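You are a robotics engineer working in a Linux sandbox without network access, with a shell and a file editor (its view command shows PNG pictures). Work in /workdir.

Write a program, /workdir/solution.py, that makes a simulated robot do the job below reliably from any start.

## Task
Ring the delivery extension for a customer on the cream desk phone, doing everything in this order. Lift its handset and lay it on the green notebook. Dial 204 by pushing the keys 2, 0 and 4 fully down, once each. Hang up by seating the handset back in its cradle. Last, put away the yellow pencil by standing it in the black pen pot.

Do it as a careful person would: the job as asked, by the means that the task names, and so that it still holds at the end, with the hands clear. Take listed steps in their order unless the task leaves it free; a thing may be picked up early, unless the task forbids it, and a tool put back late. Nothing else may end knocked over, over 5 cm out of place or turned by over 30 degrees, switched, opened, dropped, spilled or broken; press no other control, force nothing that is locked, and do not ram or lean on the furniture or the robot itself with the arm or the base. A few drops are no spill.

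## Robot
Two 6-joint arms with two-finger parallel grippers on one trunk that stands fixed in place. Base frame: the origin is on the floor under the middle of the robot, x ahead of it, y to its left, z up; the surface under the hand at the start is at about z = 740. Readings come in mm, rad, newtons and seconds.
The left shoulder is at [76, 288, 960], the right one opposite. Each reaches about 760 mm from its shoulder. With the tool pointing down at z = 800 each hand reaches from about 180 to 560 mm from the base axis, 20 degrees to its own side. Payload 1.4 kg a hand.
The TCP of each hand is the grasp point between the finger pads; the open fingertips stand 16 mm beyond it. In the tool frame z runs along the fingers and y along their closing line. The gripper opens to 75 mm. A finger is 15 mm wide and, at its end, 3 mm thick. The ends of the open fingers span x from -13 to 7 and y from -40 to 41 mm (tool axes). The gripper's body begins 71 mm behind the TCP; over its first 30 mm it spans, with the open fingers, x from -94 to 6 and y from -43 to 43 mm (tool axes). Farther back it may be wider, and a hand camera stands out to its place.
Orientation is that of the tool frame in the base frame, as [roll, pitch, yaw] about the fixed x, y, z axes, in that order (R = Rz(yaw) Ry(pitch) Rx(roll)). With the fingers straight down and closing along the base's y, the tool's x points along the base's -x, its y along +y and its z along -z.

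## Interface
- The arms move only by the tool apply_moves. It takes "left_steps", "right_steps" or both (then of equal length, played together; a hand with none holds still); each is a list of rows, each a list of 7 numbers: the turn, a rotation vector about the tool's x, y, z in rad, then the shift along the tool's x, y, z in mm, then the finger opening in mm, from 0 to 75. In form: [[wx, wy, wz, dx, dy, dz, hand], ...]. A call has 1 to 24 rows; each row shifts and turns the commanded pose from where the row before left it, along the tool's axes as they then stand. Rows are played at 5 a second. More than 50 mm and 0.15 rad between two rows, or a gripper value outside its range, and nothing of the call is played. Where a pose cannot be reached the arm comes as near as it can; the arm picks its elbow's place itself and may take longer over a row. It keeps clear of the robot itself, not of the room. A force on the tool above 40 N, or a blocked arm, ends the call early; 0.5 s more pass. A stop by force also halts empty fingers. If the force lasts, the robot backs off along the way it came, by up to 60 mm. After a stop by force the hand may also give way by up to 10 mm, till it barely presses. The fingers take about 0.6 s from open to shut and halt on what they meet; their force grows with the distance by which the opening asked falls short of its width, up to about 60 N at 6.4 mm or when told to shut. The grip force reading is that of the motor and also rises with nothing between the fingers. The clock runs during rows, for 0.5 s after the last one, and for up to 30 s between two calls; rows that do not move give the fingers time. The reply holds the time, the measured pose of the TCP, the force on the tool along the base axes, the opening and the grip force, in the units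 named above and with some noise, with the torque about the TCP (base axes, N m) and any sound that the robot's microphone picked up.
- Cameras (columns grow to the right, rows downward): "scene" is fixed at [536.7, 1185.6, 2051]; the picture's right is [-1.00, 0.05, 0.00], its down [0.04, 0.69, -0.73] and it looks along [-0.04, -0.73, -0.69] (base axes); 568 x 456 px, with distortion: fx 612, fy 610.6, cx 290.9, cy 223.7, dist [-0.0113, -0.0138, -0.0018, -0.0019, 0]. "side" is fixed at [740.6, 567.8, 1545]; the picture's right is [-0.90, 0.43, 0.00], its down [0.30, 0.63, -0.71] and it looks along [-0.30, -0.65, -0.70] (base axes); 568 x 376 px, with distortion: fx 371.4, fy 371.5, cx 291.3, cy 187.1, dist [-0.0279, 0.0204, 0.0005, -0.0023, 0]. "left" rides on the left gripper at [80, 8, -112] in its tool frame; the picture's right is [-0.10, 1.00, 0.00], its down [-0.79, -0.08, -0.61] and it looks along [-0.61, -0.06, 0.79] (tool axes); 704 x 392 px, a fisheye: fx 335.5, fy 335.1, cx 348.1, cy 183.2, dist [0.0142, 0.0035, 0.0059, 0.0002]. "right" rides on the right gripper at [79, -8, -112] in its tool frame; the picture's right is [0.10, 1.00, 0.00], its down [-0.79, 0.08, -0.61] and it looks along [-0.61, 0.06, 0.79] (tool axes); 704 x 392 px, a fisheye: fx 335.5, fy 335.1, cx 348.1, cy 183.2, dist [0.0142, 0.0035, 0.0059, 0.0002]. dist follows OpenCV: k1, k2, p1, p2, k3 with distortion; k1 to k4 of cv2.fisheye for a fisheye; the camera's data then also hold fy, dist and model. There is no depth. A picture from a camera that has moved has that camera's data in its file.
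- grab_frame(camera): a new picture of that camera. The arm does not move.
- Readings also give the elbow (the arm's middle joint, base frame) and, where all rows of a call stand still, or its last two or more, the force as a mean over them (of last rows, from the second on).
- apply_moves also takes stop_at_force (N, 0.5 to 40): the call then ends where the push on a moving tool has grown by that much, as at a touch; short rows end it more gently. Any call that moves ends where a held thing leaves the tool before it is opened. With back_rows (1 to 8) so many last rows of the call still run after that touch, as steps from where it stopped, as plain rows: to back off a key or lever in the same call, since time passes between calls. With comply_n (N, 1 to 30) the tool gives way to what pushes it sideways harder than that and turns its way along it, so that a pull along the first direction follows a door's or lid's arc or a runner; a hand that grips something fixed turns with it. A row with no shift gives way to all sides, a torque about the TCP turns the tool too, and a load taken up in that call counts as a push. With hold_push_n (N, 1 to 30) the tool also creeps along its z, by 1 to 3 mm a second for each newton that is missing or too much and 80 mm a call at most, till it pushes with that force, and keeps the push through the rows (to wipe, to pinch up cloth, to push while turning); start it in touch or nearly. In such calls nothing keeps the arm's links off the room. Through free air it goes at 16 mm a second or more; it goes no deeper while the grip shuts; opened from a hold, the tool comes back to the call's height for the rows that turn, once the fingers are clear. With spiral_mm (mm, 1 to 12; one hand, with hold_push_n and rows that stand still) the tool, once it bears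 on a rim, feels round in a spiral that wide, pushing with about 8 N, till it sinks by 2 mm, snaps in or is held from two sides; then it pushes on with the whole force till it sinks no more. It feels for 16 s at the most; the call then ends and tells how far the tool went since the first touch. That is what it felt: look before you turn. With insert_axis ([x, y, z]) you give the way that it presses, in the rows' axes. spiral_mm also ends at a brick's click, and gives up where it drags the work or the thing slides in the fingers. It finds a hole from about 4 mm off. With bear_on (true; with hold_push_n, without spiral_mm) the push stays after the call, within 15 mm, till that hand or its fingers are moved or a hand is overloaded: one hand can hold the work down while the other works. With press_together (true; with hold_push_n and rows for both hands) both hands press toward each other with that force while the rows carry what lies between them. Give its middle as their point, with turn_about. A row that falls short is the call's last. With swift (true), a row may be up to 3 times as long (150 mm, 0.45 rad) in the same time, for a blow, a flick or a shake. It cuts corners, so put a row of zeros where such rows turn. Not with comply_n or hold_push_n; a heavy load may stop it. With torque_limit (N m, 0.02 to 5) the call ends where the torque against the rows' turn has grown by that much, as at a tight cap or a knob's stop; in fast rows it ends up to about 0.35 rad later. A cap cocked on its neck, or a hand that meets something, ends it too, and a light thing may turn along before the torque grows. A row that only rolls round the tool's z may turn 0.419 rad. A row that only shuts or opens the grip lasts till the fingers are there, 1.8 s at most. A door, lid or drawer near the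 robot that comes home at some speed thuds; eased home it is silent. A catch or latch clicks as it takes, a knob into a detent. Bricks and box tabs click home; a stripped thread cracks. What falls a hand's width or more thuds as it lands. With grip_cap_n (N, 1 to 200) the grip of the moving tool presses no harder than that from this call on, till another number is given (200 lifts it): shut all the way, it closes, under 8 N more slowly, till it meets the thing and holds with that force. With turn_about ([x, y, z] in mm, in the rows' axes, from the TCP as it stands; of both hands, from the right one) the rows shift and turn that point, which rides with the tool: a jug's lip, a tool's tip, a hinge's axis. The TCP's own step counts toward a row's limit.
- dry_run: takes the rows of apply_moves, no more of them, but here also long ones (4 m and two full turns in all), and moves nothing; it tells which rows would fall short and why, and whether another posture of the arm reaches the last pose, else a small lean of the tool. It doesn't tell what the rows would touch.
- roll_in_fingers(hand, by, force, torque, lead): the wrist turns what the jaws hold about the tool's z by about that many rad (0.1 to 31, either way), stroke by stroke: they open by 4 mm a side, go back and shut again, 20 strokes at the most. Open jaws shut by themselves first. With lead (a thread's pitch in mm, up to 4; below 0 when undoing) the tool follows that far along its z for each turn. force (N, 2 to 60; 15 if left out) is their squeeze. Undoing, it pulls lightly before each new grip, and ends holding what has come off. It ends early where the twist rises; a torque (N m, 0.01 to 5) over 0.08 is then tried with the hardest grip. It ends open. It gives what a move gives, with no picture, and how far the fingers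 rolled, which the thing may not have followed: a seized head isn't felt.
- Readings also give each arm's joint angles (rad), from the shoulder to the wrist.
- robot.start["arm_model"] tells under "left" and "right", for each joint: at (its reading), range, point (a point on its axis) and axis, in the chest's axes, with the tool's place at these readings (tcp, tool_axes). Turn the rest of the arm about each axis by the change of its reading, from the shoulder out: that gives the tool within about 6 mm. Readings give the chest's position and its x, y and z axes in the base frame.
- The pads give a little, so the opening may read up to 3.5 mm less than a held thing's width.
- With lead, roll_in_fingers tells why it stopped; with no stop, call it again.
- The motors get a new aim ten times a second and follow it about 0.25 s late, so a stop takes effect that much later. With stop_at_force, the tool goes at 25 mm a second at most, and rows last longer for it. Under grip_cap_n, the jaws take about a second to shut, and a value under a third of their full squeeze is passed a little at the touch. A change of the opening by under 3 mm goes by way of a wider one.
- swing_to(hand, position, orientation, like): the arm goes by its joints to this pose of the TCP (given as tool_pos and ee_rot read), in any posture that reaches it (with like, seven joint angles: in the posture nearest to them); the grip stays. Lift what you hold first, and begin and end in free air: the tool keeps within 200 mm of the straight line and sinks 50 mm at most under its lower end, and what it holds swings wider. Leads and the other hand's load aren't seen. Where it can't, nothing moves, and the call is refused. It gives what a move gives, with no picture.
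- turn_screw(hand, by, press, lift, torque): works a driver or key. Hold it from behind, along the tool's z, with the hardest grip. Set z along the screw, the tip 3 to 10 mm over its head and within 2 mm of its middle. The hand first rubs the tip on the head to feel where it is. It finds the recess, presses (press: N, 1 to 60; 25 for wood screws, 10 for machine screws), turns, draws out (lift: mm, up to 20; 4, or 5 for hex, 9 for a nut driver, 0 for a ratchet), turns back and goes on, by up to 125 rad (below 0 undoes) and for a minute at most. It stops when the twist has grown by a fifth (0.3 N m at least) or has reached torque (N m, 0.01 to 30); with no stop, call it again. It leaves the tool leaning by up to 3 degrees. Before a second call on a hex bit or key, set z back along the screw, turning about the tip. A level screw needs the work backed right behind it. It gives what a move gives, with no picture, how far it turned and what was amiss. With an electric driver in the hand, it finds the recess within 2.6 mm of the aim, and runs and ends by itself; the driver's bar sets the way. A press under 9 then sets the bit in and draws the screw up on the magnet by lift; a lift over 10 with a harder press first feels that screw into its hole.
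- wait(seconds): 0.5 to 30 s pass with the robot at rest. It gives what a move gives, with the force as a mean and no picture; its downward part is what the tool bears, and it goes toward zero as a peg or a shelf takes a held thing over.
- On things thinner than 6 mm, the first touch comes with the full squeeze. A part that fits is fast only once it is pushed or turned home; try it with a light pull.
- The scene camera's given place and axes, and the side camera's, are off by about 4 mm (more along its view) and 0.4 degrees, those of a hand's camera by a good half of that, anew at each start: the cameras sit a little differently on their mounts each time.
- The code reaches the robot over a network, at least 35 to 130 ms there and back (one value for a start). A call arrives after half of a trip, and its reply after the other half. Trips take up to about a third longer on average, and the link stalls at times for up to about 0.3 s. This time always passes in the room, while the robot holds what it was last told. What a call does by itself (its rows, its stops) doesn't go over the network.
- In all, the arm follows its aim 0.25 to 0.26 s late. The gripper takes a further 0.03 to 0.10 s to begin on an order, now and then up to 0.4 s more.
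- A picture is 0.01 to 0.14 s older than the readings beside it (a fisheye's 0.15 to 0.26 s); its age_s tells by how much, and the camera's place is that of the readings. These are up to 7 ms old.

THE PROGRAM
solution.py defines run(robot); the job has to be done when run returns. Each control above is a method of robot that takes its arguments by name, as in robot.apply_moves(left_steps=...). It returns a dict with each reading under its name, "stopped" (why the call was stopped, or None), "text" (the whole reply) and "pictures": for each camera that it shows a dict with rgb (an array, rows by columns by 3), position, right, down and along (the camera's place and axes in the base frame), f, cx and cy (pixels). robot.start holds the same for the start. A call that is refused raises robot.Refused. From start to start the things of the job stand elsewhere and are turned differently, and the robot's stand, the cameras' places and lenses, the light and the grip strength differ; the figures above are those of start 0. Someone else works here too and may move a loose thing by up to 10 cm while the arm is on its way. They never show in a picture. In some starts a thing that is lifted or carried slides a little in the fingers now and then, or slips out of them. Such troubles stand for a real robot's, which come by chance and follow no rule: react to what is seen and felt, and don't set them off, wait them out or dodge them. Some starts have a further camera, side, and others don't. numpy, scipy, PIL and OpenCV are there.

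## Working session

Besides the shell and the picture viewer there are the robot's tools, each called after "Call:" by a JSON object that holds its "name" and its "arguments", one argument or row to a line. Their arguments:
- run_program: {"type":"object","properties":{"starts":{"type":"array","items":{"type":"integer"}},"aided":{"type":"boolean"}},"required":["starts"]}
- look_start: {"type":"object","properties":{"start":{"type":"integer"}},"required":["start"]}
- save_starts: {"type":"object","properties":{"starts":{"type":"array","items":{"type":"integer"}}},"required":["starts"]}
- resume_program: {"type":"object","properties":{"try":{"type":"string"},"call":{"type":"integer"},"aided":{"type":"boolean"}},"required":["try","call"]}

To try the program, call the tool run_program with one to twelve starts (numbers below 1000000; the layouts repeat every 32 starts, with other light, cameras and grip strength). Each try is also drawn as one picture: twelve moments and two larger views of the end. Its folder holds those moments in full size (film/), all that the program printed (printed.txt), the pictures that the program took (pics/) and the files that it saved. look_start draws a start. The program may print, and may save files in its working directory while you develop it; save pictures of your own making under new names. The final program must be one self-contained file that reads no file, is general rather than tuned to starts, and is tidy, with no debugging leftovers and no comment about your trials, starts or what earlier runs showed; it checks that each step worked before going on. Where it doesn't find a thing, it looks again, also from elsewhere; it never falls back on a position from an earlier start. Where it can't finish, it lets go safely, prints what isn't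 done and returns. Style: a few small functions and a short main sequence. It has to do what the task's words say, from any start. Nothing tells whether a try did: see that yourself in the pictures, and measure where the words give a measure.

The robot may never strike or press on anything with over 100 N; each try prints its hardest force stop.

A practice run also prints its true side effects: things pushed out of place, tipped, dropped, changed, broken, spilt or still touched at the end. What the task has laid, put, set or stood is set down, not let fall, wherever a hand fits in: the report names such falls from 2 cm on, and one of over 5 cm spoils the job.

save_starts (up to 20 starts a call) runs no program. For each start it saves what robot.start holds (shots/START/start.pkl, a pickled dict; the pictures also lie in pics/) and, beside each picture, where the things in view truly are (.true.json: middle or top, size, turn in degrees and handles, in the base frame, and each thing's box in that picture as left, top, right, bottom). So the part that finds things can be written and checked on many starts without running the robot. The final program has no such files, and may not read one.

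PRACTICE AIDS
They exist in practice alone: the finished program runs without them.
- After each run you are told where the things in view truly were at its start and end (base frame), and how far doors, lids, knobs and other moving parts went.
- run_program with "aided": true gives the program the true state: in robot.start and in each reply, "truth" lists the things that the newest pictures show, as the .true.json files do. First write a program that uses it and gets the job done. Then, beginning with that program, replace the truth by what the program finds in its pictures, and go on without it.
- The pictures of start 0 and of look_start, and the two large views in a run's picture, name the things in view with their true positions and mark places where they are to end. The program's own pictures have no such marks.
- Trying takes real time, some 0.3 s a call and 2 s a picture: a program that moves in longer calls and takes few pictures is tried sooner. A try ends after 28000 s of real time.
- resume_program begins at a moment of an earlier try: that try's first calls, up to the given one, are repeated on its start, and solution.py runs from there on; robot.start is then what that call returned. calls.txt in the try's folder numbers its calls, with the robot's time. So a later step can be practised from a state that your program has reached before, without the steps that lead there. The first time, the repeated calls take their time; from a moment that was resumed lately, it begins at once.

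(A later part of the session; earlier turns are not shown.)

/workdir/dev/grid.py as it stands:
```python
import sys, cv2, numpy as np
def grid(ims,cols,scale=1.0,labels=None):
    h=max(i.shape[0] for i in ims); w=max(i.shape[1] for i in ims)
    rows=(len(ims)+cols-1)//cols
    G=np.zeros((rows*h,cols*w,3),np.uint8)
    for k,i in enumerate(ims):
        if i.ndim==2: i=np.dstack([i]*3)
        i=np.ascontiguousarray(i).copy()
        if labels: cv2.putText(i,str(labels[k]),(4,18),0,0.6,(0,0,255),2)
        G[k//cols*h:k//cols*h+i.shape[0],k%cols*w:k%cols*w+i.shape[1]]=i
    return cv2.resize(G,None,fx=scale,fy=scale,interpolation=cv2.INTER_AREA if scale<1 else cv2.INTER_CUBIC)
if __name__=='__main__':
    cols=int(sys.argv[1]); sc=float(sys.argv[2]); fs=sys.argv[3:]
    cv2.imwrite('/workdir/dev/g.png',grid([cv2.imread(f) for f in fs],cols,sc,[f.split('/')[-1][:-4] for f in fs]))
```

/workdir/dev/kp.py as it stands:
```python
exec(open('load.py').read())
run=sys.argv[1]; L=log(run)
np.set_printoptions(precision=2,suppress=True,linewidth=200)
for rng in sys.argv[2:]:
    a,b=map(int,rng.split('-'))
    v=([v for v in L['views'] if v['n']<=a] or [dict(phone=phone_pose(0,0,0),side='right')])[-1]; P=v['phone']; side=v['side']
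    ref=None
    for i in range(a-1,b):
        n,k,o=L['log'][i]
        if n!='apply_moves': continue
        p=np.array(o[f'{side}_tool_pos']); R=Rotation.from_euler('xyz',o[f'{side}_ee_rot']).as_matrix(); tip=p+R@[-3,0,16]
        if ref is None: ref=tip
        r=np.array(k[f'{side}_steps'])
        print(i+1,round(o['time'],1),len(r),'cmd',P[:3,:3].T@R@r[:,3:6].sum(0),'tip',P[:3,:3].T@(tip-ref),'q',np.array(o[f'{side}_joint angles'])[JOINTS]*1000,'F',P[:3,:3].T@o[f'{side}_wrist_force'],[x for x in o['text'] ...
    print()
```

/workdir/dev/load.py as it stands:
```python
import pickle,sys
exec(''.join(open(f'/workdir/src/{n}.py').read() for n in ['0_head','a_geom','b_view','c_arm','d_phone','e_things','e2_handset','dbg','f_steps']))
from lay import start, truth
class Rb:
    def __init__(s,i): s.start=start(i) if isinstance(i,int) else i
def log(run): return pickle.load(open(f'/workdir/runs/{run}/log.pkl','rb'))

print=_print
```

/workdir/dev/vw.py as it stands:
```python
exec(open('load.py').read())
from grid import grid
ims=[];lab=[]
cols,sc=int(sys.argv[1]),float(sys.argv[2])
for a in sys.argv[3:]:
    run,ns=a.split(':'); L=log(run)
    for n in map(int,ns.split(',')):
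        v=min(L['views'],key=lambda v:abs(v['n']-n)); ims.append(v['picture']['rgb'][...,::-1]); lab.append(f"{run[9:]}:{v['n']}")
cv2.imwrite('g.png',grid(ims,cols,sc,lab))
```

```bash
cd /workdir && awk -F'[][]' '$2>=514 && $2<=528' runs/035_start242/debug.txt | cut -c1-130; echo; awk -F'[][]' '$2>=585' runs/035_start242/debug.txt | cut -c1-130; tail -3 runs/035_start242/debug.txt; cd dev; python3 kp.py 035_start242 518-524 | cut -c1-170; sed -n '/^def see_phone/,/^def close_in/p' ../src/d_phone.py
```

```text
[518] track False 184 200
[518] right offs [ 0.  -0.1 -0.  -0.2  0.7  2.6] [-1.   0.2  0.4] phone [670.3  36.6 809.7] -0.1
[518] text height 36.27
[520]   top [ 0.  -2.1  6.5]
[521]   ! 697.8 None ['heard: click']
[521]   stroke True 0.41 [-0.9  1.2  0.4]
[522]   stroke True 3.09 [-0.7  1.4  0.6]
[523]   stroke True 4.95 [-0.8  1.3 -0. ]
[523]  push 1 4.95 [-0.8  1.3 -0. ]
[528] track False 157 169
[528] right offs [-0.  -0.1 -0.  -0.2  0.7  2.5] [-1.1  0.   0.4] phone [668.9  39.4 809.9] -0.1
[528] text height 21.15
[528] CYCLE 10 slow [1, 2, 0] [0, 2] BAD 5.19

[585] track False 206 229
[585] right offs [ 0.  -0.1 -0.  -0.2  0.7  2.6] [-1.   0.1  0.5] phone [670.8  36.4 809.7] -0.8
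[585] text height 36.77
[587]   top [-0.7  1.2  6.3]
[588]   ! 784.3 None ['heard: click']
[588]   stroke True 4.67 [-2.1  5.2 -3.3]
[588]  push 1 4.67 [-2.1  5.2 -3.3]
[595] track False 107 197
[595] track True 201 217
[595] right offs [ 0.  -0.1 -0.  -0.2  0.8  2.7] [-0.9  0.3  0.5] phone [673.4  40.7 810.1] 0.4
[595] text height 26.21
[597]   top [-1.5 -5.8  4.6]
[598]   ! 793.8 None ['heard: click']
[598]   stroke True 6.11 [-1.4  0.6 -1.9]
[598]  push 1 6.11 [-1.4  0.6 -1.9]
[604] track False 144 155
[604] right offs [ 0.  -0.1 -0.  -0.2  0.7  2.6] [-1.   0.2  0.5] phone [674.8  39.6 809.8] 0.3
[604] text height 10.29
[604] CYCLE 12 fast [0, 1, 2] [0, 1, 4] BAD 11.06
[610] track False 40 71
[610] track True 62 210
[614] search phone 0.48 [675.2  30.  803.1] 0.0
[617] track False 40 41
[617] track True 40 40
[620] search phone 0.51 [675.2  36.  803.1] 0.0
[623] track False 31 31
[623] track True 32 32
[626] search phone 0.5 [675.2  33.  803.1] 0.0
[629] track False 31 32
[629] track True 31 32
[632] search phone 0.5 [673.3  33.  800.8] 0.0
[635] track False 14 39
[635] track True 32 33
[635] track False 14 39
[635] track True 32 33
Not done: dial (the phone was not found).
519 691.5 2 cmd [ 3.15  0.71 -9.13] tip [0. 0. 0.] q [ 494. 1173.  930.  419. 1644. 1878.] F [ 5.   -4.22  6.9 ] []
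520 692.4 2 cmd [ 0.39 -0.03 -6.11] tip [ 0.21 -0.83 -5.88] q [ 490. 1201.  894.  428. 1642. 1874.] F [ 3.4  -4.29  6.98] []
521 697.8 24 cmd [ 0.06  2.1  -6.5 ] tip [ -0.71   2.67 -12.11] q [ 487. 1237.  833.  443. 1641. 1871.] F [ 1.6  -1.69  4.19] ['heard: click']
522 700.4 10 cmd [ 0.01 -0.01 -2.48] tip [ -0.53   2.7  -11.88] q [ 485. 1239.  822.  456. 1639. 1869.] F [ 4.3  -4.16  7.6 ] []
523 702.9 10 cmd [ 0.02 -0.04 -2.48] tip [ -0.64   2.68 -12.51] q [ 485. 1246.  810.  463. 1637. 1868.] F [ 3.7  -4.27  8.82] []
524 703.7 1 cmd [-3.72 22.9  38.46] tip [ 3.61 10.82 12.55] q [ 492. 1129.  949.  449. 1646. 1873.] F [ -6.6    6.52 -10.72] []

def see_phone(arm):
    """Looks at the phone, and corrects both its pose and the arm's. Returns the view, or None."""
    view = arm.look()
    T = track_phone(view, arm.phone)
    if T is None:
        return None
    arm.phone = arm.calibrate(T, DESK + 70, phone_pose(0, 0, 0)[2, :3])
    view.pose = arm.pose() @ arm.mount
    DEBUG_PHONE(arm, view)
    return view


def find_phone(arm):
    """Seeks the phone from afar, then looks at it closely."""
    arm.rise(240)
    for aside, yaw in [(0.8, 0), (1, 35), (0.4, -25), (0.6, 10)]:
        side = np.sign(arm.shoulder[1])
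        arm.move(hand_pose([290, aside * arm.shoulder[1], DESK + 340], side * yaw, 52))
        arm.phone = search_phone(arm.look())
        if arm.phone is not None:
            middle = apply(arm.phone, [0, 45, 0])
            yaw = arm.bearing(middle)
            arm.move(hand_pose(apply(turn("z", yaw), [370, 0, 0]) + [*arm.shoulder[:2], DESK + 260], yaw, 70))
            if view := see_phone(arm):
                return view
    raise Unfinished("the phone was not found")


def close_in(arm, stages):
```

```bash
cd /workdir/dev && python3 vw.py 2 1 035_start242:610,614,617,623
```

```text
(no output)
```

View /workdir/dev/g.png

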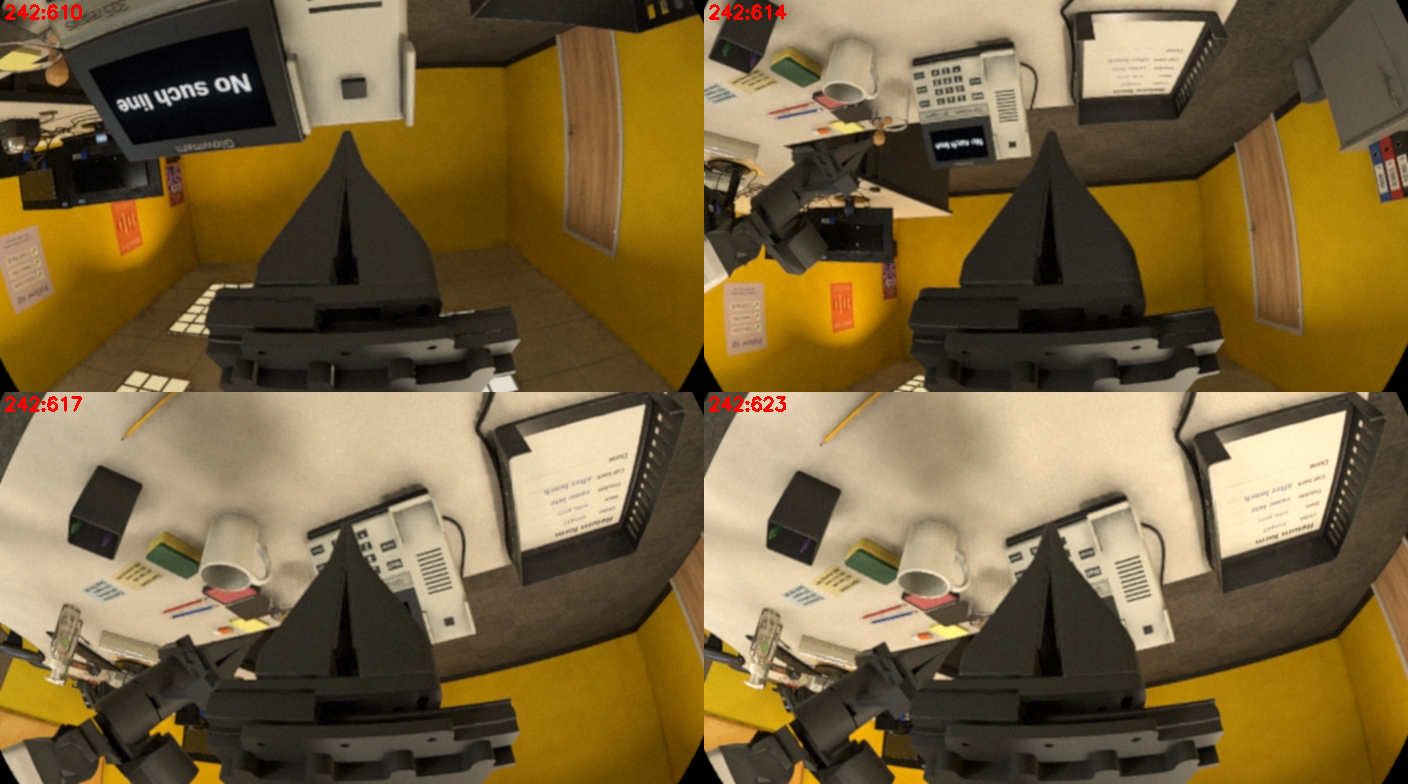

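```bash
cd /workdir; cat build.sh; wc -l src/*.py; cat src/c_arm.py; cat dev/ex14.py
```

```text
#!/bin/sh
# build.sh [final | extra.py]
cd /workdir
if [ "$1" = final ]; then
  cat src/0_head.py src/a_geom.py src/b_view.py src/c_arm.py src/d_phone.py src/e_things.py src/e2_handset.py src/f_steps.py | grep -v '^ *@\?DEBUG' > solution.py
else
  cat src/0_head.py src/a_geom.py src/b_view.py src/c_arm.py src/d_phone.py src/e_things.py src/e2_handset.py src/dbg.py src/f_steps.py $1 > solution.py
fi
python3 -c "import ast;ast.parse(open('/workdir/solution.py').read())"; wc -l solution.py
   20 src/0_head.py
   54 src/a_geom.py
   90 src/b_view.py
  271 src/c_arm.py
  145 src/d_phone.py
   60 src/dbg.py
   91 src/e2_handset.py
   99 src/e_things.py
  435 src/f_steps.py
 1265 total
# ---------------------------------------------------------------- arms

JOINTS = [0, 1, 3, 4, 5, 6]
SLACK = np.array([2.5, 10, 6.5, 4, 3.5, 4]) / 1000  # rad by which friction lets each joint trail its aim
TIP = np.array([1.0, 0.0, 16.0])
FINGER = np.array([(x, y, z) for z, back, thick in [(16, -5, 3), (-15, -25, 8), (-45, -55, 18), (-71, -94, 24)]
                   for x in (back, 7) for y in (0, thick)])
FINGER_RIM = np.array([(-37.3, 0, -32.8), (-20.9, 0, -5.8), (-4.5, 0, 14.7), (6.8, 0, 14.4), (6.8, 2.6, 14.4),
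                       (7.5, 7, -13), (7.5, 9.8, -19.8), (7.5, 15.2, -32.8)])  # as its camera sees it
BODY = np.array([*product(range(-94, 8, 20), range(-48, 49, 16), (-62, -100, -140)),
                 *product((30, 60, 100), (-28, 0, 28), (-95, -135))])  # with the camera
UP = np.array([0.0, 0.0, 1.0])


def finger_corners(opening):
    """The corners of the two fingers, in the tool's frame."""
    return [(FINGER + [0, opening / 2, 0]) * [1, side, 1] for side in (1, -1)]


def finger_outline(eye):
    points, normals, tangents = [], [], []
    for side in (1, -1):
        for a, b in pairwise((FINGER_RIM + [0, 37.5, 0]) * [1, side, 1]):
            for point in np.linspace(a, b, int(norm(b - a) / 4) + 4)[1:-1]:
                points.append(point)
                normals.append(side * np.cross(b - a, point - eye))
                tangents.append(b - a)
    return np.array(points), unit(np.array(normals)), unit(np.array(tangents))


class Unfinished(Exception):
    """A step that could not be done."""


class Lost(Exception):
    """A thing has left the hand, or the place where it was seen."""


class Arm:
    """One arm. Its poses are true ones: the readings, corrected by what its camera has seen."""

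    def __init__(self, robot, side, readings):
        self.robot, self.side, self.readings = robot, side, readings
        model, chest = robot.start["arm_model"][side], np.array(robot.start["chest position"])
        self.zero, self.limits, self.axes = (np.array(model[k])[JOINTS] for k in ("at", "range", "axis"))
        self.pivots = np.array(model["point"])[JOINTS] + chest
        self.tool = frame(Rotation.from_matrix(np.transpose(model["tool_axes"])).as_matrix(), model["tcp"] + chest)
        self.mount = inv(self.read_pose()) @ camera_pose(robot.start["pictures"][side])
        self.offsets, self.base, self.sightings = np.zeros(6), np.zeros(3), []
        self.lead, self.pressing, self.opening, self.held, self.load = np.zeros(6), False, 75.0, 0, []
        self.shoulder, self.phone, self.taken_at = self.pivots[0], None, None
        self.keep_within(35)

    def keep_within(self, overreach):
        """Keeps the joints off their ends and the elbow bent: nearly straight, the readings go astray."""
        self.low, self.high = self.limits.T + np.array([[1], [-1]]) * [0.05, 0.05, 0.05, 0.17, 0.15, 0.05]
        self.low[2] = 0.24 + 2 * np.arccos(1 - (11 + max(0, overreach)) / 528)

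    def reading(self, name):
        return np.array(self.readings[f"{self.side}_{name}"])

    def read_pose(self):
        return frame(Rotation.from_euler("xyz", self.reading("ee_rot")).as_matrix(), self.reading("tool_pos"))

    def joints(self):
        return self.reading("joint angles")[JOINTS]

    def chain(self, q):
        """The tool's pose, and each joint's pivot and axis, at the joint angles q."""
        T, pivots, axes = np.eye(4), [], []
        for pivot, axis, R in zip(self.pivots, self.axes, rotation(self.axes * (q - self.zero)[:, None])):
            pivots.append(apply(T, pivot))
            axes.append(T[:3, :3] @ axis)
            T = T @ frame(R, pivot - R @ pivot)
        return T @ self.tool, np.array(pivots), np.array(axes)

    def true_pose(self, q):
        return shift(self.base) @ self.chain(q + self.offsets)[0]

    def pose(self):
        q = self.joints()
        return self.true_pose(q) @ inv(self.chain(q)[0]) @ self.read_pose()

    def solve(self, goal, q=(0, 0.3, 1.6, 0.6, 1.6, 0)):
        """The joint readings that come nearest to a true pose, and by how much they miss it."""
        q = np.array(q)
        low, high = np.minimum(self.low, q), np.maximum(self.high, q)
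        for _ in range(40):
            T, pivots, axes = self.chain(q + self.offsets)
            miss = np.r_[goal[:3, 3] - self.base - T[:3, 3], 200 * rotvec(goal[:3, :3] @ T[:3, :3].T)]
            if norm(miss) < 0.02:
                break
            jacobian = np.vstack([np.cross(axes, T[:3, 3] - pivots).T, 200 * axes.T])
            pull = jacobian.T @ miss
            jacobian[:, (q <= low) & (pull < 0) | (q >= high) & (pull > 0)] = 0
            step = np.linalg.solve(jacobian.T @ jacobian + 50 * np.eye(6), jacobian.T @ miss)
            q = np.clip(q + step * min(1, 0.4 / (abs(step).max() + 1e-9)), low, high)
            if abs(step).max() < 1e-5:
                break
        return q, norm(miss)

    def reaches(self, *goals, within=0.5):
        return all(self.solve(goal)[1] < within for goal in goals)

    def bearing(self, point):
        return heading(point - self.shoulder)

    def play(self, rows):
        rows = [[*map(float, row), float(self.opening)] for row in rows]
        self.readings.update(self.robot.apply_moves(**{f"{self.side}_steps": rows}))
        if self.held and ("left the tool" in self.readings["text"] or self.reading("opening") < self.held / 2):
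            self.held = 0
            raise Lost
        return self.readings["stopped"]

    def rows_through(self, aims):
        rows = []
        for A, B in pairwise(self.chain(q)[0] for q in aims):
            distance, angle = gap(A, B)
            parts = int(max(distance / 48, angle / 8.3)) + 1
            for i in range(parts):
                step = inv(between(A, B, i / parts)) @ between(A, B, (i + 1) / parts)
                rows.append(np.r_[rotvec(step[:3, :3]), step[:3, 3]])
        return rows

    def move(self, goal, step=35, lead=None):
        """Goes straight to a pose, `step` mm a row. Tells why it stopped early.

        Each joint's aim runs ahead of it by its slack, or by the given lead."""
        start = self.pose()
        distance, angle = gap(start, goal)
        path = [self.solve(start, self.joints())[0]]
        for t in np.linspace(0, 1, int(max(distance, 5 * angle) / step) + 2)[1:]:
            q, miss = self.solve(between(start, goal, t), path[-1])
            path.append(q)
        if miss > 50 and self.reaches(goal):
            path = np.linspace(path[0], self.solve(goal)[0], 2 * len(path))
        if lead is None:
            leads = SLACK * np.clip(np.diff(path, axis=0) / 0.002, -1, 1)
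            last = self.lead if self.pressing else np.clip(self.lead, -SLACK, SLACK)  # what lies beyond it is sag
            aims = [path[0] + last, path[0] + leads[0], *(path[1:] + leads)]
        else:
            aims = [path[0] + self.lead, path[-1] + lead]
        rows, self.lead, self.pressing = self.rows_through(aims), np.zeros(6), lead is not None
        for i in range(0, len(rows), 24):
            if self.play(rows[i:i + 24]):
                return self.readings["stopped"]
        self.lead = aims[-1] - self.solve(self.pose(), path[-1])[0]
        return None

    def settle(self, goal, within=1.2, step=35):
        """Moves to a pose and makes up for sag."""
        for _ in range(5):
            stopped = self.move(goal, step)
            distance, angle = gap(self.pose(), goal)
            DEBUG_MOVE(self, distance, angle)
            if stopped or max(distance, 2 * angle) < within:
                break
        return stopped

    def creep(self, start, way, reach, step=1.5):
        """Runs up to a pose and inches on, with no joint turning back. Yields how far the tool lags after each step."""
        self.move(start)
        lead = self.lead
        for depth in np.arange(step, reach, step):
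            if self.move(shift(way * depth) @ start, lead=lead):
                return
            yield depth - way @ (self.pose() - start)[:3, 3]

    def touch(self, start, way, reach, give=4):
        """Inches on until something holds the tool up."""
        for lag in self.creep(start, way, reach, 2):
            DEBUG_LAG(lag)
            if lag > give:
                break

    def withdraw(self, goal):
        """Leaves what it presses at one stroke, with all joints turning back together."""
        way = self.solve(goal, self.joints())[0] - self.solve(self.pose(), self.joints())[0]
        self.move(goal, lead=np.sign(way) * (abs(way) > 0.004) * SLACK * [1, 2.2, 1.5, 1, 1, 1])

    def grip(self, opening):
        self.opening, self.held = opening, 0
        self.play(np.zeros((3, 6)))

    def take(self, least, most, load=()):
        """Shuts the fingers on a thing whose width lies in that range; `load` are its corners in the tool's frame."""
        opening = self.opening
        self.grip(0)
        DEBUG("take", self.reading("opening"))
        if not least < self.reading("opening") < most:
            self.grip(opening)
            raise Lost
        self.held, self.load, self.taken_at = float(self.reading("opening")), load, self.pose()

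    def put_back(self):
        """Sets down what the hand still holds where it was taken, and lifts the hand clear."""
        if self.held:
            self.rise(220)
            self.move(shift((self.pose() - self.taken_at)[2, 3] * UP) @ self.taken_at, 25)
            self.settle(shift(45 * UP) @ self.taken_at, 3, 20)
            self.touch(shift(20 * UP) @ self.taken_at, -UP, 40)
            self.grip(self.held + 25)
        self.move(self.pose() @ shift(0, 0, -60), 20)
        self.rise(240)

    def picture(self):
        self.readings.update(self.robot.wait(seconds=0.5))
        return self.robot.grab_frame(camera=self.side)["pictures"][self.side]

    def look(self):
        """A view from the hand at rest, with the gripper and its load masked out."""
        view = View(self.picture(), self.pose() @ self.mount)
        for corners in [*finger_corners(self.reading("opening")), self.load if self.held else []]:
            for i in range(0, len(corners) - 4, 4):
                view.hide(corners[i:i + 8], self.pose())
        view.hidden[int(view.project(np.array([7.0, 0, -58]), self.pose())[1]):] = 1
        DEBUG_VIEW(self, view)
        return view

    def align_camera(self):
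        """Learns how the camera sits on the hand from where it sees the open fingers against the desk."""
        self.rise(200)
        self.grip(75)
        lightest = 0
        for x, y in [(330, 0.5), (330, 1.1), (400, 0.8), (280, 0.8)]:
            self.move(hand_pose([x, y * self.shoulder[1], DESK + 200], 0, 95))
            view = View(self.picture(), self.mount)
            lightest = np.maximum(lightest, np.sqrt(view.rgb.max(axis=2)))
            T, agree, seen = fit_edges(view, lightest, np.eye(4), finger_outline, (8, 6, 4, 2, 1.5), (0.15,) * 3 + (3,) * 3)
            DEBUG("align", self.side, agree, seen, apply(T, TIP) - TIP)
            if agree > 0.9 * seen:
                break
        self.mount = inv(T) @ self.mount

    def look_down(self, point, distance=410, aside=0):
        """A view from above that shows a point just over the fingertips."""
        hand = hand_pose((0, 0, 0), self.bearing(point) + aside, 84)
        self.move(shift(point - apply(hand @ self.mount, distance * unit(np.array([0, -0.2, 1])))) @ hand)
        return self.look()

    def rise(self, height=300):
        """Goes straight up until the tool is that high over the desk."""
        missing = DESK + height - self.pose()[2, 3]
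        if missing > 20:
            self.move(shift(missing * UP) @ self.pose())

    def park(self):
        self.rise(240)
        self.move(hand_pose(self.shoulder * [1, 1.05, 0] + [230, 0, DESK + 350], 0, 50))

    def calibrate(self, seen, height, upward):
        """Fits the joints' offsets to the sightings of a thing of known height and tilt. Returns its pose anew."""
        q, in_hand = self.joints(), inv(self.pose()) @ seen
        self.sightings.append((q, inv(self.true_pose(q)) @ seen, norm(in_hand[:3, 3]) / 250 + 0.7))
        home = np.array([0, 0.47, 1.63, 1.04, 1.57, 0])
        spread = np.r_[np.radians([1, 1, 1, 5, 2, 2]), 30, 30, 30]

        def misses(x):
            self.offsets, self.base = np.split(x * spread, [6])
            out = [x, (self.true_pose(home) - self.chain(home)[0])[:3, 3] / 6]
            for q, sighting, doubt in self.sightings[-12:]:
                T = self.true_pose(q) @ sighting
                out.append(np.r_[np.degrees(T[:2, :3] @ upward) / 0.5, (T[2, 3] - height) / 2.5] / doubt)
            return np.concatenate(out)

        misses(least_squares(misses, np.r_[self.offsets, self.base] / spread, loss="soft_l1", f_scale=2).x)
        self.keep_within(self.base[0])
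        return self.pose() @ in_hand



# experiment: push keys over and over; the other hand clears the display with the hook switch
def ramp(arm, goal, rows, lead):
    q0=arm.solve(arm.pose(),arm.joints())[0]; q1=arm.solve(goal,q0)[0]
    aims=np.linspace(q0+arm.lead,q1+lead,rows+1)
    arm.play(arm.rows_through(aims)); arm.pressing=True
    arm.lead=aims[-1]-arm.solve(arm.pose(),q1)[0]
def stroke(arm, pointer, top, first, more, need):
    arm.move(arm.phone @ shift(0, 0, 13) @ pointer)
    arm.move(arm.phone @ shift(0, 0, top) @ pointer)
    lead, clicked = arm.lead, False
    DEBUG("  top", (inv(arm.phone) @ arm.pose() - pointer)[:3, 3])
    for k in range(8):
        depth=first[0]+k*more[0]
        ramp(arm, arm.phone @ shift(0, 0, -depth) @ pointer, first[1] if k==0 else more[1], lead)
        off=(inv(arm.phone) @ arm.pose() - pointer)[:3, 3]; lag=depth+off[2]
        clicked |= "click" in arm.readings["text"]
        DEBUG("  stroke", clicked, lag, off)
        if lag>(need if clicked else 11): break
    DEBUG(" push", int(clicked), lag, off)
    arm.withdraw(shift(arm.phone[:3, :3] @ [0, 12, 25]) @ arm.pose())
    arm.move(arm.phone @ shift(0, 15, 35) @ pointer)
def slow(arm,p): stroke(arm,p,7,(0,24),(2.5,10),3.5)
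def fast(arm,p): stroke(arm,p,6,(8,1),(2,1),4)
PLAN=[slow]*12+[fast]*9
def stress(job):
    other=job.arm; other.park()
    arm, pointers = choose(job.arms[::-1], keypad_options)
    arm.grip(0); other.grip(0)
    hook=next(T for T in (shift(-103,119.5,0) @ hand_pose([0,0,0],90,pitch) @ shift(0,0,-16) for pitch in (90,80,70,60,50,40,30)) if other.reaches(other.phone@shift(0,0,-8)@T, other.phone@shift(0,0,40)@T))
    away=arm.phone @ shift(110, 30, 130) @ pointers[0]
    for c,press in enumerate(PLAN):
        arm.move(arm.phone @ shift(0, 30, 100) @ pointers[0])
        if c==0: close_in(arm, [shift(0, 10, 55) @ pointers[0]])
        order=[[0,1,2],[1,2,0],[2,0,1]][c%3]
        seen=[]
        for k in order:
            pointer = pointers[k]
            seen.append(int(digits_shown(read_display(arm, close_in(arm, [shift(0, 0, 20) @ pointer])))))
            if len(seen)<3 and seen[-1]<2: press(arm, pointer)
            else: break
        if c==0: home=arm.phone
        DEBUG('CYCLE', c, press.__name__, order, seen, 'OK' if seen==[0,1,2] else 'BAD', gap(home,arm.phone)[0])
        del VIEWS[:-1]
        if gap(home,arm.phone)[0]>14 or c==len(PLAN)-1: return
        arm.move(arm.phone @ shift(0, 30, 100) @ pointers[-1])
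        arm.move(away)
        other.move(other.phone@shift(0,0,100)@hook)
        if c%4==0: close_in(other,[shift(0,0,45)@hook])
        other.move(other.phone@shift(0,-2,25)@hook)
        for lag in other.creep(other.phone@shift(0,-2,7)@hook, -other.phone[:3,2], 24, 1.7):
            if lag>6 or 'click' in other.readings['text']: break
        DEBUG('hook',lag,(inv(other.phone) @ other.pose() - hook)[:3, 3])
        other.withdraw(other.phone@shift(0,0,30)@hook)
        other.move(other.phone@shift(-120,-60,140)@hook)
STEPS[2:]=[('dial',stress)]
```

```bash
cd /workdir; cat src/f_steps.py
```

```text
# ---------------------------------------------------------------- moving the handset
# A grasp is the tool's pose in the handset's frame.

GRASPS = [hand_pose([along, 0, height], 0, pitch) for pitch, along, height in
          [(75, 0, 27), (65, 0, 27), (65, -15, 27), (60, -15, 27), (60, -27, 27), (60, -34, 32)]]
ODD_GRASPS = [shift(along, 0, 27 + abs(lean) / 5) @ turn("x", lean) @ hand_pose([0, 0, 0], 0, pitch)
              for lean in (0, 12, -12, 24, -24, 35, -35)
              for pitch, along in [(75, 0), (90, 0), (60, -15), (105, 15), (60, -35), (120, 35)]]


def choose(arms, options):
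    """The first arm that reaches all the poses of one of its options, and that option; else the nearest miss."""
    misses = []
    for arm in arms:
        if arm.phone is None:
            find_phone(arm)
        for option, poses in options(arm):
            misses.append((max(arm.solve(T)[1] for T in poses), arm, option))
            if misses[-1][0] < 0.5:
                DEBUG("chose", arm.side, len(misses))
                return arm, option
        arm.park()
    miss, arm, option = min(misses, key=lambda entry: entry[0], default=(np.inf, None, None))
    DEBUG("nearest miss", miss, arm and arm.side)
    if miss > 10:
        raise Unfinished("neither arm reaches")
    return arm, option


def resting_pose(arm, notebook, *grasps):
    """The handset lengthwise on the notebook, turned as little as may be; None if out of reach."""
    natural, top = heading(-arm.phone[:3, 2]) - 10, notebook @ shift(0, 0, NOTEBOOK.heights[0])
    poses = [(top @ turn("z", end + skew), skew) for end in (0, 180) for skew in range(-24, 25, 4)]
    poses.sort(key=lambda p: abs((heading(p[0][:3, 0]) - natural + 180) % 360 - 180) + abs(p[1]) ** 2 / 30)
    return next((T for T, _ in poses if arm.reaches(*(shift(h * UP) @ T @ g for g in grasps for h in (0, 45)))), None)


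def handset_options(arm):
    notebook = find(arm, NOTEBOOK)
    close_in(arm, [CRADLE @ GRASPS[0] @ shift(0, 0, -130)])
    for grasp in GRASPS:
        if resting_pose(arm, notebook, grasp) is not None:
            yield grasp, [arm.phone @ CRADLE @ shift(0, 0, -4) @ grasp]


def in_cradle(job):
    """Looks closely at the cradle. Tells whether the handset is in it, and notes how far it is off its seat."""
    arm = job.arm
    try:
        view = close_in(arm, [CRADLE @ job.grasp @ shift(0, 0, -80)])
    except Unfinished:
        return False  # a fallen handset may hide the keys
    seat = arm.phone @ CRADLE
    fits = [fit_handset(view, seat @ shift(along, 0, 0), (0.01, 0.01, 1, 8, 4, 0.01)) for along in (0, 32)]
    score, seen = max(fits, key=lambda fit: fit[0])
    along = (inv(seat) @ seen)[0, 3]
    job.seated, job.display = score > 0.5 and abs(along - 1) < 2.5, read_display(arm, view)
    job.seat = CRADLE @ shift(along * (score > 0.5 and along > 5), 0, 0)
    rough = fit_handset(view, arm.phone @ job.seat, (2, 3, 3, 8, 6, 4))[0]
    DEBUG("seated?", job.seated, score, along, "rough", rough, [round(fit[0], 2) for fit in fits])
    DEBUG_HANDSET("seat", score, seat)
    arm.move(seat @ job.grasp @ shift(0, 0, -130))
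    return max(score, rough) > 0.5


def on_notebook(job):
    """Looks down on where the handset should lie. Tells whether it does, with both ends on the notebook."""
    view = job.arm.look_down(job.handset[:3, 3])
    green, notebook = spot(view, NOTEBOOK, job.notebook)
    flat = shift(*job.handset[:2, 3], DESK + NOTEBOOK.heights[0]) @ turn("z", heading(job.handset[:3, 0]))
    score, seen = fit_handset(view, flat, (1, 1, 4, 8, 8, 0.3))
    DEBUG_THING("under", NOTEBOOK, green, notebook)
    DEBUG_HANDSET("on notebook?", score, seen)
    ends = abs(apply(inv(notebook) @ seen, [(-85, 0, 0), (85, 0, 0)])).max(axis=0)
    if green < 0.35 or score < 0.55 or ends[0] > NOTEBOOK.length / 2 or ends[1] > NOTEBOOK.width / 2 - 10:
        return False
    job.handset = seen if np.any(np.array(gap(seen, flat)) > [13, 5]) else flat
    return True


def locate_handset(job):
    """Looks where the handset was last, and then all round. Notes its pose and what it lies on."""
    arm, job.seated = job.arm, False
    arm.grip(64)
    if gap(job.handset, arm.phone @ CRADLE)[0] < 130 and in_cradle(job):
        job.place, job.handset = "cradle", arm.phone @ job.seat
        return
    arm.rise(230)
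    if not (found := on_notebook(job)):
        job.handset = search_handset(arm, job.handset)
        found = on_notebook(job)
    job.place = "notebook" if found and arm.reaches(job.handset @ job.grasp, within=10) else "astray"
    DEBUG("place", job.place)


def take_from_cradle(job):
    arm, grasp = job.arm, job.seat @ job.grasp
    arm.move(arm.phone @ grasp @ shift(0, 0, -130))
    close_in(arm, [grasp @ shift(0, 0, -back) for back in (80, 35)])
    arm.settle(arm.phone @ grasp, step=12)
    see_phone(arm)
    DEBUG("at grasp", (inv(arm.phone @ CRADLE) @ arm.pose() @ inv(job.grasp))[:3, 3])
    arm.settle(arm.phone @ grasp, step=12)
    arm.take(36, 50, apply(inv(job.grasp), HANDSET_BOX))
    DEBUG_HELD(arm, job.grasp)
    free = arm.phone @ job.seat @ shift(10, 0, 10) @ job.grasp
    arm.move(free, 6)
    arm.move(shift(45 * UP) @ free, 12)
    DEBUG_HELD(arm, job.grasp)


def take_from_desk(job):
    arm = job.arm
    if job.place == "astray":
        job.held_by = next((grasp for grasp in ODD_GRASPS if arm.reaches(job.handset @ grasp)), None)
        DEBUG("odd grasp", job.held_by is not None and job.held_by[:3, 2:].T.round(2).tolist())
        if job.held_by is None:
            raise Unfinished("the handset lies out of reach")
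    arm.grip(72)
    for back in (150, 70):
        arm.settle(job.handset @ job.held_by @ shift(0, 0, -back), 2.5)
        score, seen = fit_handset(arm.look(), job.handset, (1, 3, 4, 2, 8, 5))
        DEBUG_HANDSET("near", score, seen)
        if score < (0.5 if back > 100 else 0.35) or abs((inv(job.handset) @ seen)[1, 3]) > 15:
            raise Lost
        if job.place == "astray":
            job.handset = seen
    arm.settle(job.handset @ job.held_by, step=15)
    arm.take(36, 54, apply(inv(job.held_by), HANDSET_BOX))
    DEBUG_HELD(arm, job.held_by)
    arm.move(shift(70 * UP) @ arm.pose(), 15)


def put_on_notebook(job):
    """Lowers the handset until the notebook bears it."""
    arm = job.arm
    if (rest := resting_pose(arm, job.notebook, job.grasp, job.held_by)) is None:
        raise Unfinished("the notebook is out of reach")
    arm.move(shift(80 * UP) @ rest @ job.held_by, 25)
    arm.settle(shift(45 * UP) @ rest @ job.held_by, 3, 20)
    DEBUG_HELD(arm, job.held_by)
    arm.touch(shift(25 * UP) @ rest @ job.held_by, -UP, 48)
    DEBUG("touch", (arm.pose() - rest @ job.held_by)[:3, 3])
    arm.move(arm.pose())
    DEBUG_HELD(arm, job.held_by)


def lower_into_cradle(job):
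    """Lowers the handset a little too far up the cradle. Tells whether it has gone down between the walls."""
    arm, aside = job.arm, 3
    for _ in range(4):
        close_in(arm, [CRADLE @ shift(13, aside, 50) @ job.held_by])
        job.held_by = see_hold(arm, job.held_by)
        if gap(job.held_by, job.grasp)[1] > 9:
            break
        close_in(arm, [CRADLE @ shift(13, aside, 24) @ job.held_by])
        DEBUG_HELD(arm, job.held_by)
        arm.touch(arm.phone @ CRADLE @ shift(13, aside, 17) @ job.held_by, -arm.phone[:3, 2], 32)
        see_phone(arm)
        _, off, height = (inv(arm.phone @ CRADLE) @ arm.pose() @ inv(job.held_by))[:3, 3]
        DEBUG("touch", (inv(arm.phone @ CRADLE) @ arm.pose() @ inv(job.held_by))[:3, 3], "yaw", aside)
        if height < 6:
            return True
        aside = np.clip(aside - off, -5, 8)
    arm.move(arm.phone @ CRADLE @ shift(18, 0, 80) @ job.held_by, 15)
    return False


def put_in_cradle(job):
    """Lowers the handset into the cradle and slides it down to its stop; else lays it down for a new grasp."""
    arm = job.arm
    arm.move(arm.phone @ CRADLE @ shift(18, 0, 80) @ job.held_by, 25)
    if not lower_into_cradle(job):
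        return put_on_notebook(job)
    up_the_face, start = arm.phone[:3, 1], shift(1.5 * arm.phone[:3, 2]) @ arm.pose()
    arm.move(start)
    arm.touch(shift(-4 * up_the_face) @ start, -up_the_face, 22)
    DEBUG("slide", (inv(arm.phone @ CRADLE) @ arm.pose() @ inv(job.held_by))[:3, 3])
    arm.move(arm.pose())
    DEBUG_HELD(arm, job.held_by)


def carry_handset(job, put):
    """Takes the handset from where it lies and puts it down, and then sees what has become of it."""
    arm, job.held_by = job.arm, job.grasp
    with suppress(Lost):
        take_from_cradle(job) if job.place == "cradle" else take_from_desk(job)
        put(job)
    arm.grip(64)
    job.handset = arm.pose() @ inv(job.held_by)
    DEBUG("let go at", job.handset[:3, 3])
    arm.move(arm.pose() @ shift(0, 0, -60), 15)
    locate_handset(job)


def lay_handset(job):
    for _ in range(5):
        if job.place == "notebook":
            return
        job.notebook = find(job.arm, NOTEBOOK)
        job.arm.grip(64)
        carry_handset(job, put_on_notebook)
    raise Unfinished("the handset would not stay on the notebook")


def hang_up(job):
    """Seats the handset, until it lies at its stop and the display no longer shows the call."""
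    call = job.display
    locate_handset(job)
    for _ in range(4):
        lay_handset(job)
        carry_handset(job, put_in_cradle)
        DEBUG("display", likeness(call, job.display))
        if job.seated and digits_shown(job.display) > 0 and not likeness(call, job.display) > 0.5:
            return
    raise Unfinished("the handset would not sit in its cradle")


# ---------------------------------------------------------------- dialling

NUMBER = "204"


def pointer_for(arm, key):
    """The tool's pose with its shut tip on a key, in the phone's frame; None if out of reach.

    It is the steepest that the arm reaches, so that the wrist stays above the things on the desk."""
    side = np.sign(arm.shoulder[1])
    for lean, yaw in product(range(20, -16, -5), (12, 20)):
        pointer = (shift(*KEYS[key], 0) @ turn("y", -side * yaw) @ hand_pose([0, 0, 0], 90, 90 + lean, -side * 90)
                   @ shift(4 - TIP[0], 0, -TIP[2]))
        if arm.reaches(arm.phone @ shift(0, 0, -14) @ pointer, arm.phone @ shift(0, 0, 25) @ pointer):
            return pointer
    return None


def keypad_options(arm):
    pointers = [pointer_for(arm, key) for key in NUMBER]
    if all(pointer is not None for pointer in pointers):
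        yield pointers, [arm.phone @ pointer for pointer in pointers]


def press_key(arm, pointer):
    """Pushes a key until it clicks and on to its stop, and lets go of it at once, so that it cannot bounce."""
    arm.move(arm.phone @ shift(0, 0, 13) @ pointer)
    since_click = 0
    for lag in arm.creep(arm.phone @ shift(0, 0, 7) @ pointer, -arm.phone[:3, 2], 28, 1.3):
        since_click += since_click > 0 or "click" in arm.readings["text"]
        if lag > (3.5 if since_click > 3 else 10):
            break
    DEBUG(" push", since_click, lag, (inv(arm.phone) @ arm.pose() - pointer)[:3, 3])
    arm.withdraw(shift(arm.phone[:3, :3] @ [0, 12, 25]) @ arm.pose())
    arm.move(arm.phone @ shift(0, 15, 35) @ pointer)


def key_in(job, arm, pointer, digits):
    """Presses a key if the display shows so many digits. Tells whether it then shows one more."""
    for presses in range(4):
        job.display = read_display(arm, close_in(arm, [shift(0, 0, 20) @ pointer]))
        shown = digits_shown(job.display)
        if shown != digits or presses == 3:
            return presses > 0 and shown == digits + 1
        press_key(arm, pointer)


def dial(job):
    """Dials the number. Tells whether the call went through."""
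    job.arm.park()
    arm, pointers = choose(job.arms[::-1], keypad_options)
    arm.grip(0)
    arm.move(arm.phone @ shift(0, 30, 100) @ pointers[0])
    close_in(arm, [shift(0, 10, 55) @ pointers[0]])
    answered = all(key_in(job, arm, pointer, digits) for digits, pointer in enumerate(pointers))
    arm.move(arm.phone @ shift(0, 30, 100) @ pointers[-1])
    arm.park()
    return answered


# ---------------------------------------------------------------- the pencil
# It is taken near one end; `pinch` is the tool's pose in a frame at the other end, with x along the pencil.

PINCHES = [shift(147, 0, 0) @ hand_pose([0, 0, 0], yaw, pitch) @ shift(-corner, 0, -16)
           for yaw, pitch, corner in [(0, 112, -5), (0, 105, -5), (0, 98, -5), (0, 90, -5), (180, 57, 7)]]


def standing(pot, yaw, height, lean=0):
    """The pencil's frame when it stands over the pot's middle."""
    return shift(pot[:3, 3] + height * UP) @ turn("z", yaw) @ turn("y", lean - 90) @ shift(0, 0, -3.5)


def clearance(tool, pot):
    """How far the open gripper stays from the pot and the pens that lean out of it."""
    points = apply(inv(pot) @ tool, np.vstack([*finger_corners(34), BODY]))
    aside = abs(points[:, :2]).max(axis=1)
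    return min(np.maximum(aside - 39, points[:, 2] - 95).min(), np.maximum(aside - 58, points[:, 2] - 128).min() + 4)


def pot_yaw(arm, pot, pinch):
    """The direction from which the arm can stand the pencil in the pot, or None."""
    for yaw in arm.bearing(pot[:3, 3]) + np.array([0, 30, -30, 60, -60, 90, -90, 120, -120]):
        if arm.reaches(*(standing(pot, yaw, height, lean) @ pinch for height, lean in [(-5, 0), (0, 12), (140, 0)])):
            return yaw
    return None


def pencil_options(arm, pencil, pot):
    for room, pinch, end in product((12, 3), PINCHES, (0, 180)):
        grasp = turn("z", end) @ shift(-91, 0, 0) @ pinch
        if clearance(pencil @ grasp, pot) > room and pot_yaw(arm, pot, pinch) is not None:
            yield (grasp, pinch), [pencil @ grasp, pencil @ shift(0, 0, 35) @ grasp]


def take_pencil(arm, pencil, grasp):
    """Comes down over the pencil, seeing it anew, feels for the desk and pinches it."""
    arm.grip(34)
    arm.move(pencil @ shift(0, 0, 200) @ grasp)
    for height in (130, 45):
        arm.settle(pencil @ shift(0, 0, height) @ grasp, 2.5)
        score, seen = spot(arm.look(), PENCIL, pencil)
        DEBUG_THING("near", PENCIL, score, seen)
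        if score < 0.45 or gap(seen, pencil)[0] > 35 or abs(seen[:3, 0] @ pencil[:3, 0]) < 0.95:
            raise Lost
        pencil = seen if seen[:3, 0] @ pencil[:3, 0] > 0 else seen @ turn("z", 180)
    arm.settle(pencil @ shift(0, 0, 24) @ grasp, 1.5, 15)
    arm.touch(pencil @ shift(0, 0, 16) @ grasp, -UP, 40)
    DEBUG("touch", (inv(pencil) @ arm.pose() @ inv(grasp))[:3, 3])
    arm.move(arm.pose())
    arm.take(2.5, 11)
    arm.move(shift(35 * UP) @ arm.pose(), 12)


def put_in_pot(arm, pot, pinch):
    """Stands the pencil on the pot's floor, and leans it toward a wall before letting go."""
    DEBUG_HELD(arm, pinch, "pencil")
    arm.rise(160)
    tool = arm.pose()
    arm.move(shift(pot[:3, 3] + 230 * UP - apply(tool @ inv(pinch), [100, 0, 0])) @ tool)
    last, (score, pot) = pot, spot(arm.look(), POT, pot, (110, 110))
    DEBUG_THING("over", POT, score, pot)
    DEBUG_HELD(arm, pinch, "pencil")
    if score < 0.4 or gap(pot, last)[0] > 30 or (yaw := pot_yaw(arm, pot, pinch)) is None:
        raise Lost
    arm.settle(standing(pot, yaw, 150) @ pinch, 3, 25)
    arm.settle(standing(pot, yaw, 110) @ pinch, 2, 15)
    DEBUG_HELD(arm, pinch, "pencil")
    arm.settle(standing(pot, yaw, 45) @ pinch, 2, 10)
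    arm.touch(standing(pot, yaw, 22) @ pinch, -UP, 36)
    DEBUG("touch", (arm.pose() @ inv(pinch))[:3, 3])
    upright = shift(UP) @ arm.pose()
    foot = shift((upright @ inv(pinch))[:3, 3]) @ frame(pot[:3, :3])
    leans = [foot @ turn(axis, angle) @ inv(foot) @ upright for axis in "xy" for angle in (19, -19)]
    leans.sort(key=lambda T: -T[:3, 3] @ upright[:3, 2])
    arm.settle(next((T for T in leans if arm.reaches(T)), upright), 3, 10)
    DEBUG_HELD(arm, pinch, "pencil")
    arm.grip(34)
    arm.move(shift(50 * UP) @ arm.pose() @ shift(0, 0, -70), 15)


def pencil_in_pot(arm, pot):
    """Looks into the pot's mouth for the pencil's yellow."""
    arm.grip(75)
    view = arm.look_down(pot[:3, 3] + POT.heights[-1] * UP, 330)
    score, pot = spot(view, POT, pot)
    x, y, _ = np.moveaxis(apply(pot, np.mgrid[-32:33, -32:33, 0:1].T[0]), -1, 0)
    yellow = np.nan_to_num(plan_view(view, yellowness(balanced(view)), x, y, POT.heights[-1])).mean()
    DEBUG("in pot?", score, yellow)
    DEBUG_TRUTH("stowed", "pencil")
    return score > POT.least_score and yellow > 0.03


def stow_pencil(job):
    job.arm.park()
    arms = sorted(job.arms[::-1], key=lambda arm: arm.phone is None)
    for _ in range(5):
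        pot, pencil = find(arms[0], POT), find(arms[0], PENCIL)
        arm, (grasp, pinch) = choose(arms, lambda arm: pencil_options(arm, pencil, pot))
        DEBUG("pinch", pinch[:3, 2], "clear", clearance(pencil @ grasp, pot))
        with suppress(Lost):
            take_pencil(arm, pencil, grasp)
            put_in_pot(arm, pot, pinch)
        with suppress(Lost):
            arm.put_back()
        if pencil_in_pot(arm, pot):
            return
        arm.park()
    raise Unfinished("the pencil would not go into the pot")


# ---------------------------------------------------------------- the job

def get_ready(job):
    """Aligns the hands' cameras, finds the phone, and picks the arm and the grasp for the handset."""
    for arm in job.arms[::-1]:
        arm.park()
    for arm in job.arms:
        arm.align_camera()
        arm.park()
    job.arm, job.grasp = choose(job.arms, handset_options)
    job.place, job.seat, job.handset = "cradle", CRADLE, job.arm.phone @ CRADLE


def ring(job):
    """Dials; after a wrong digit it hangs up and begins again."""
    for _ in range(2):
        if dial(job):
            return
        hang_up(job)
        lay_handset(job)
    if not dial(job):
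        hang_up(job)
        raise Unfinished("the call did not go through")


STEPS = [("get ready", get_ready), ("lay the handset on the notebook", lay_handset), (f"dial {NUMBER}", ring),
         ("hang up", hang_up), ("stand the pencil in the pot", stow_pencil)]


@DEBUG_RUN
def run(robot):
    readings = dict(robot.start)
    job = SimpleNamespace(arms=[Arm(robot, side, readings) for side in ("left", "right")], display=None)
    for i, (_, step) in enumerate(STEPS):
        try:
            DEBUG("=====", step.__name__)
            step(job)
        except (Unfinished, robot.Refused) as reason:
            print(f"Not done: {', '.join(name for name, _ in STEPS[i:])} ({reason}).")
            break
    for arm in job.arms:
        with suppress(Lost, robot.Refused):
            if arm.held:
                arm.put_back()
            arm.park()
```

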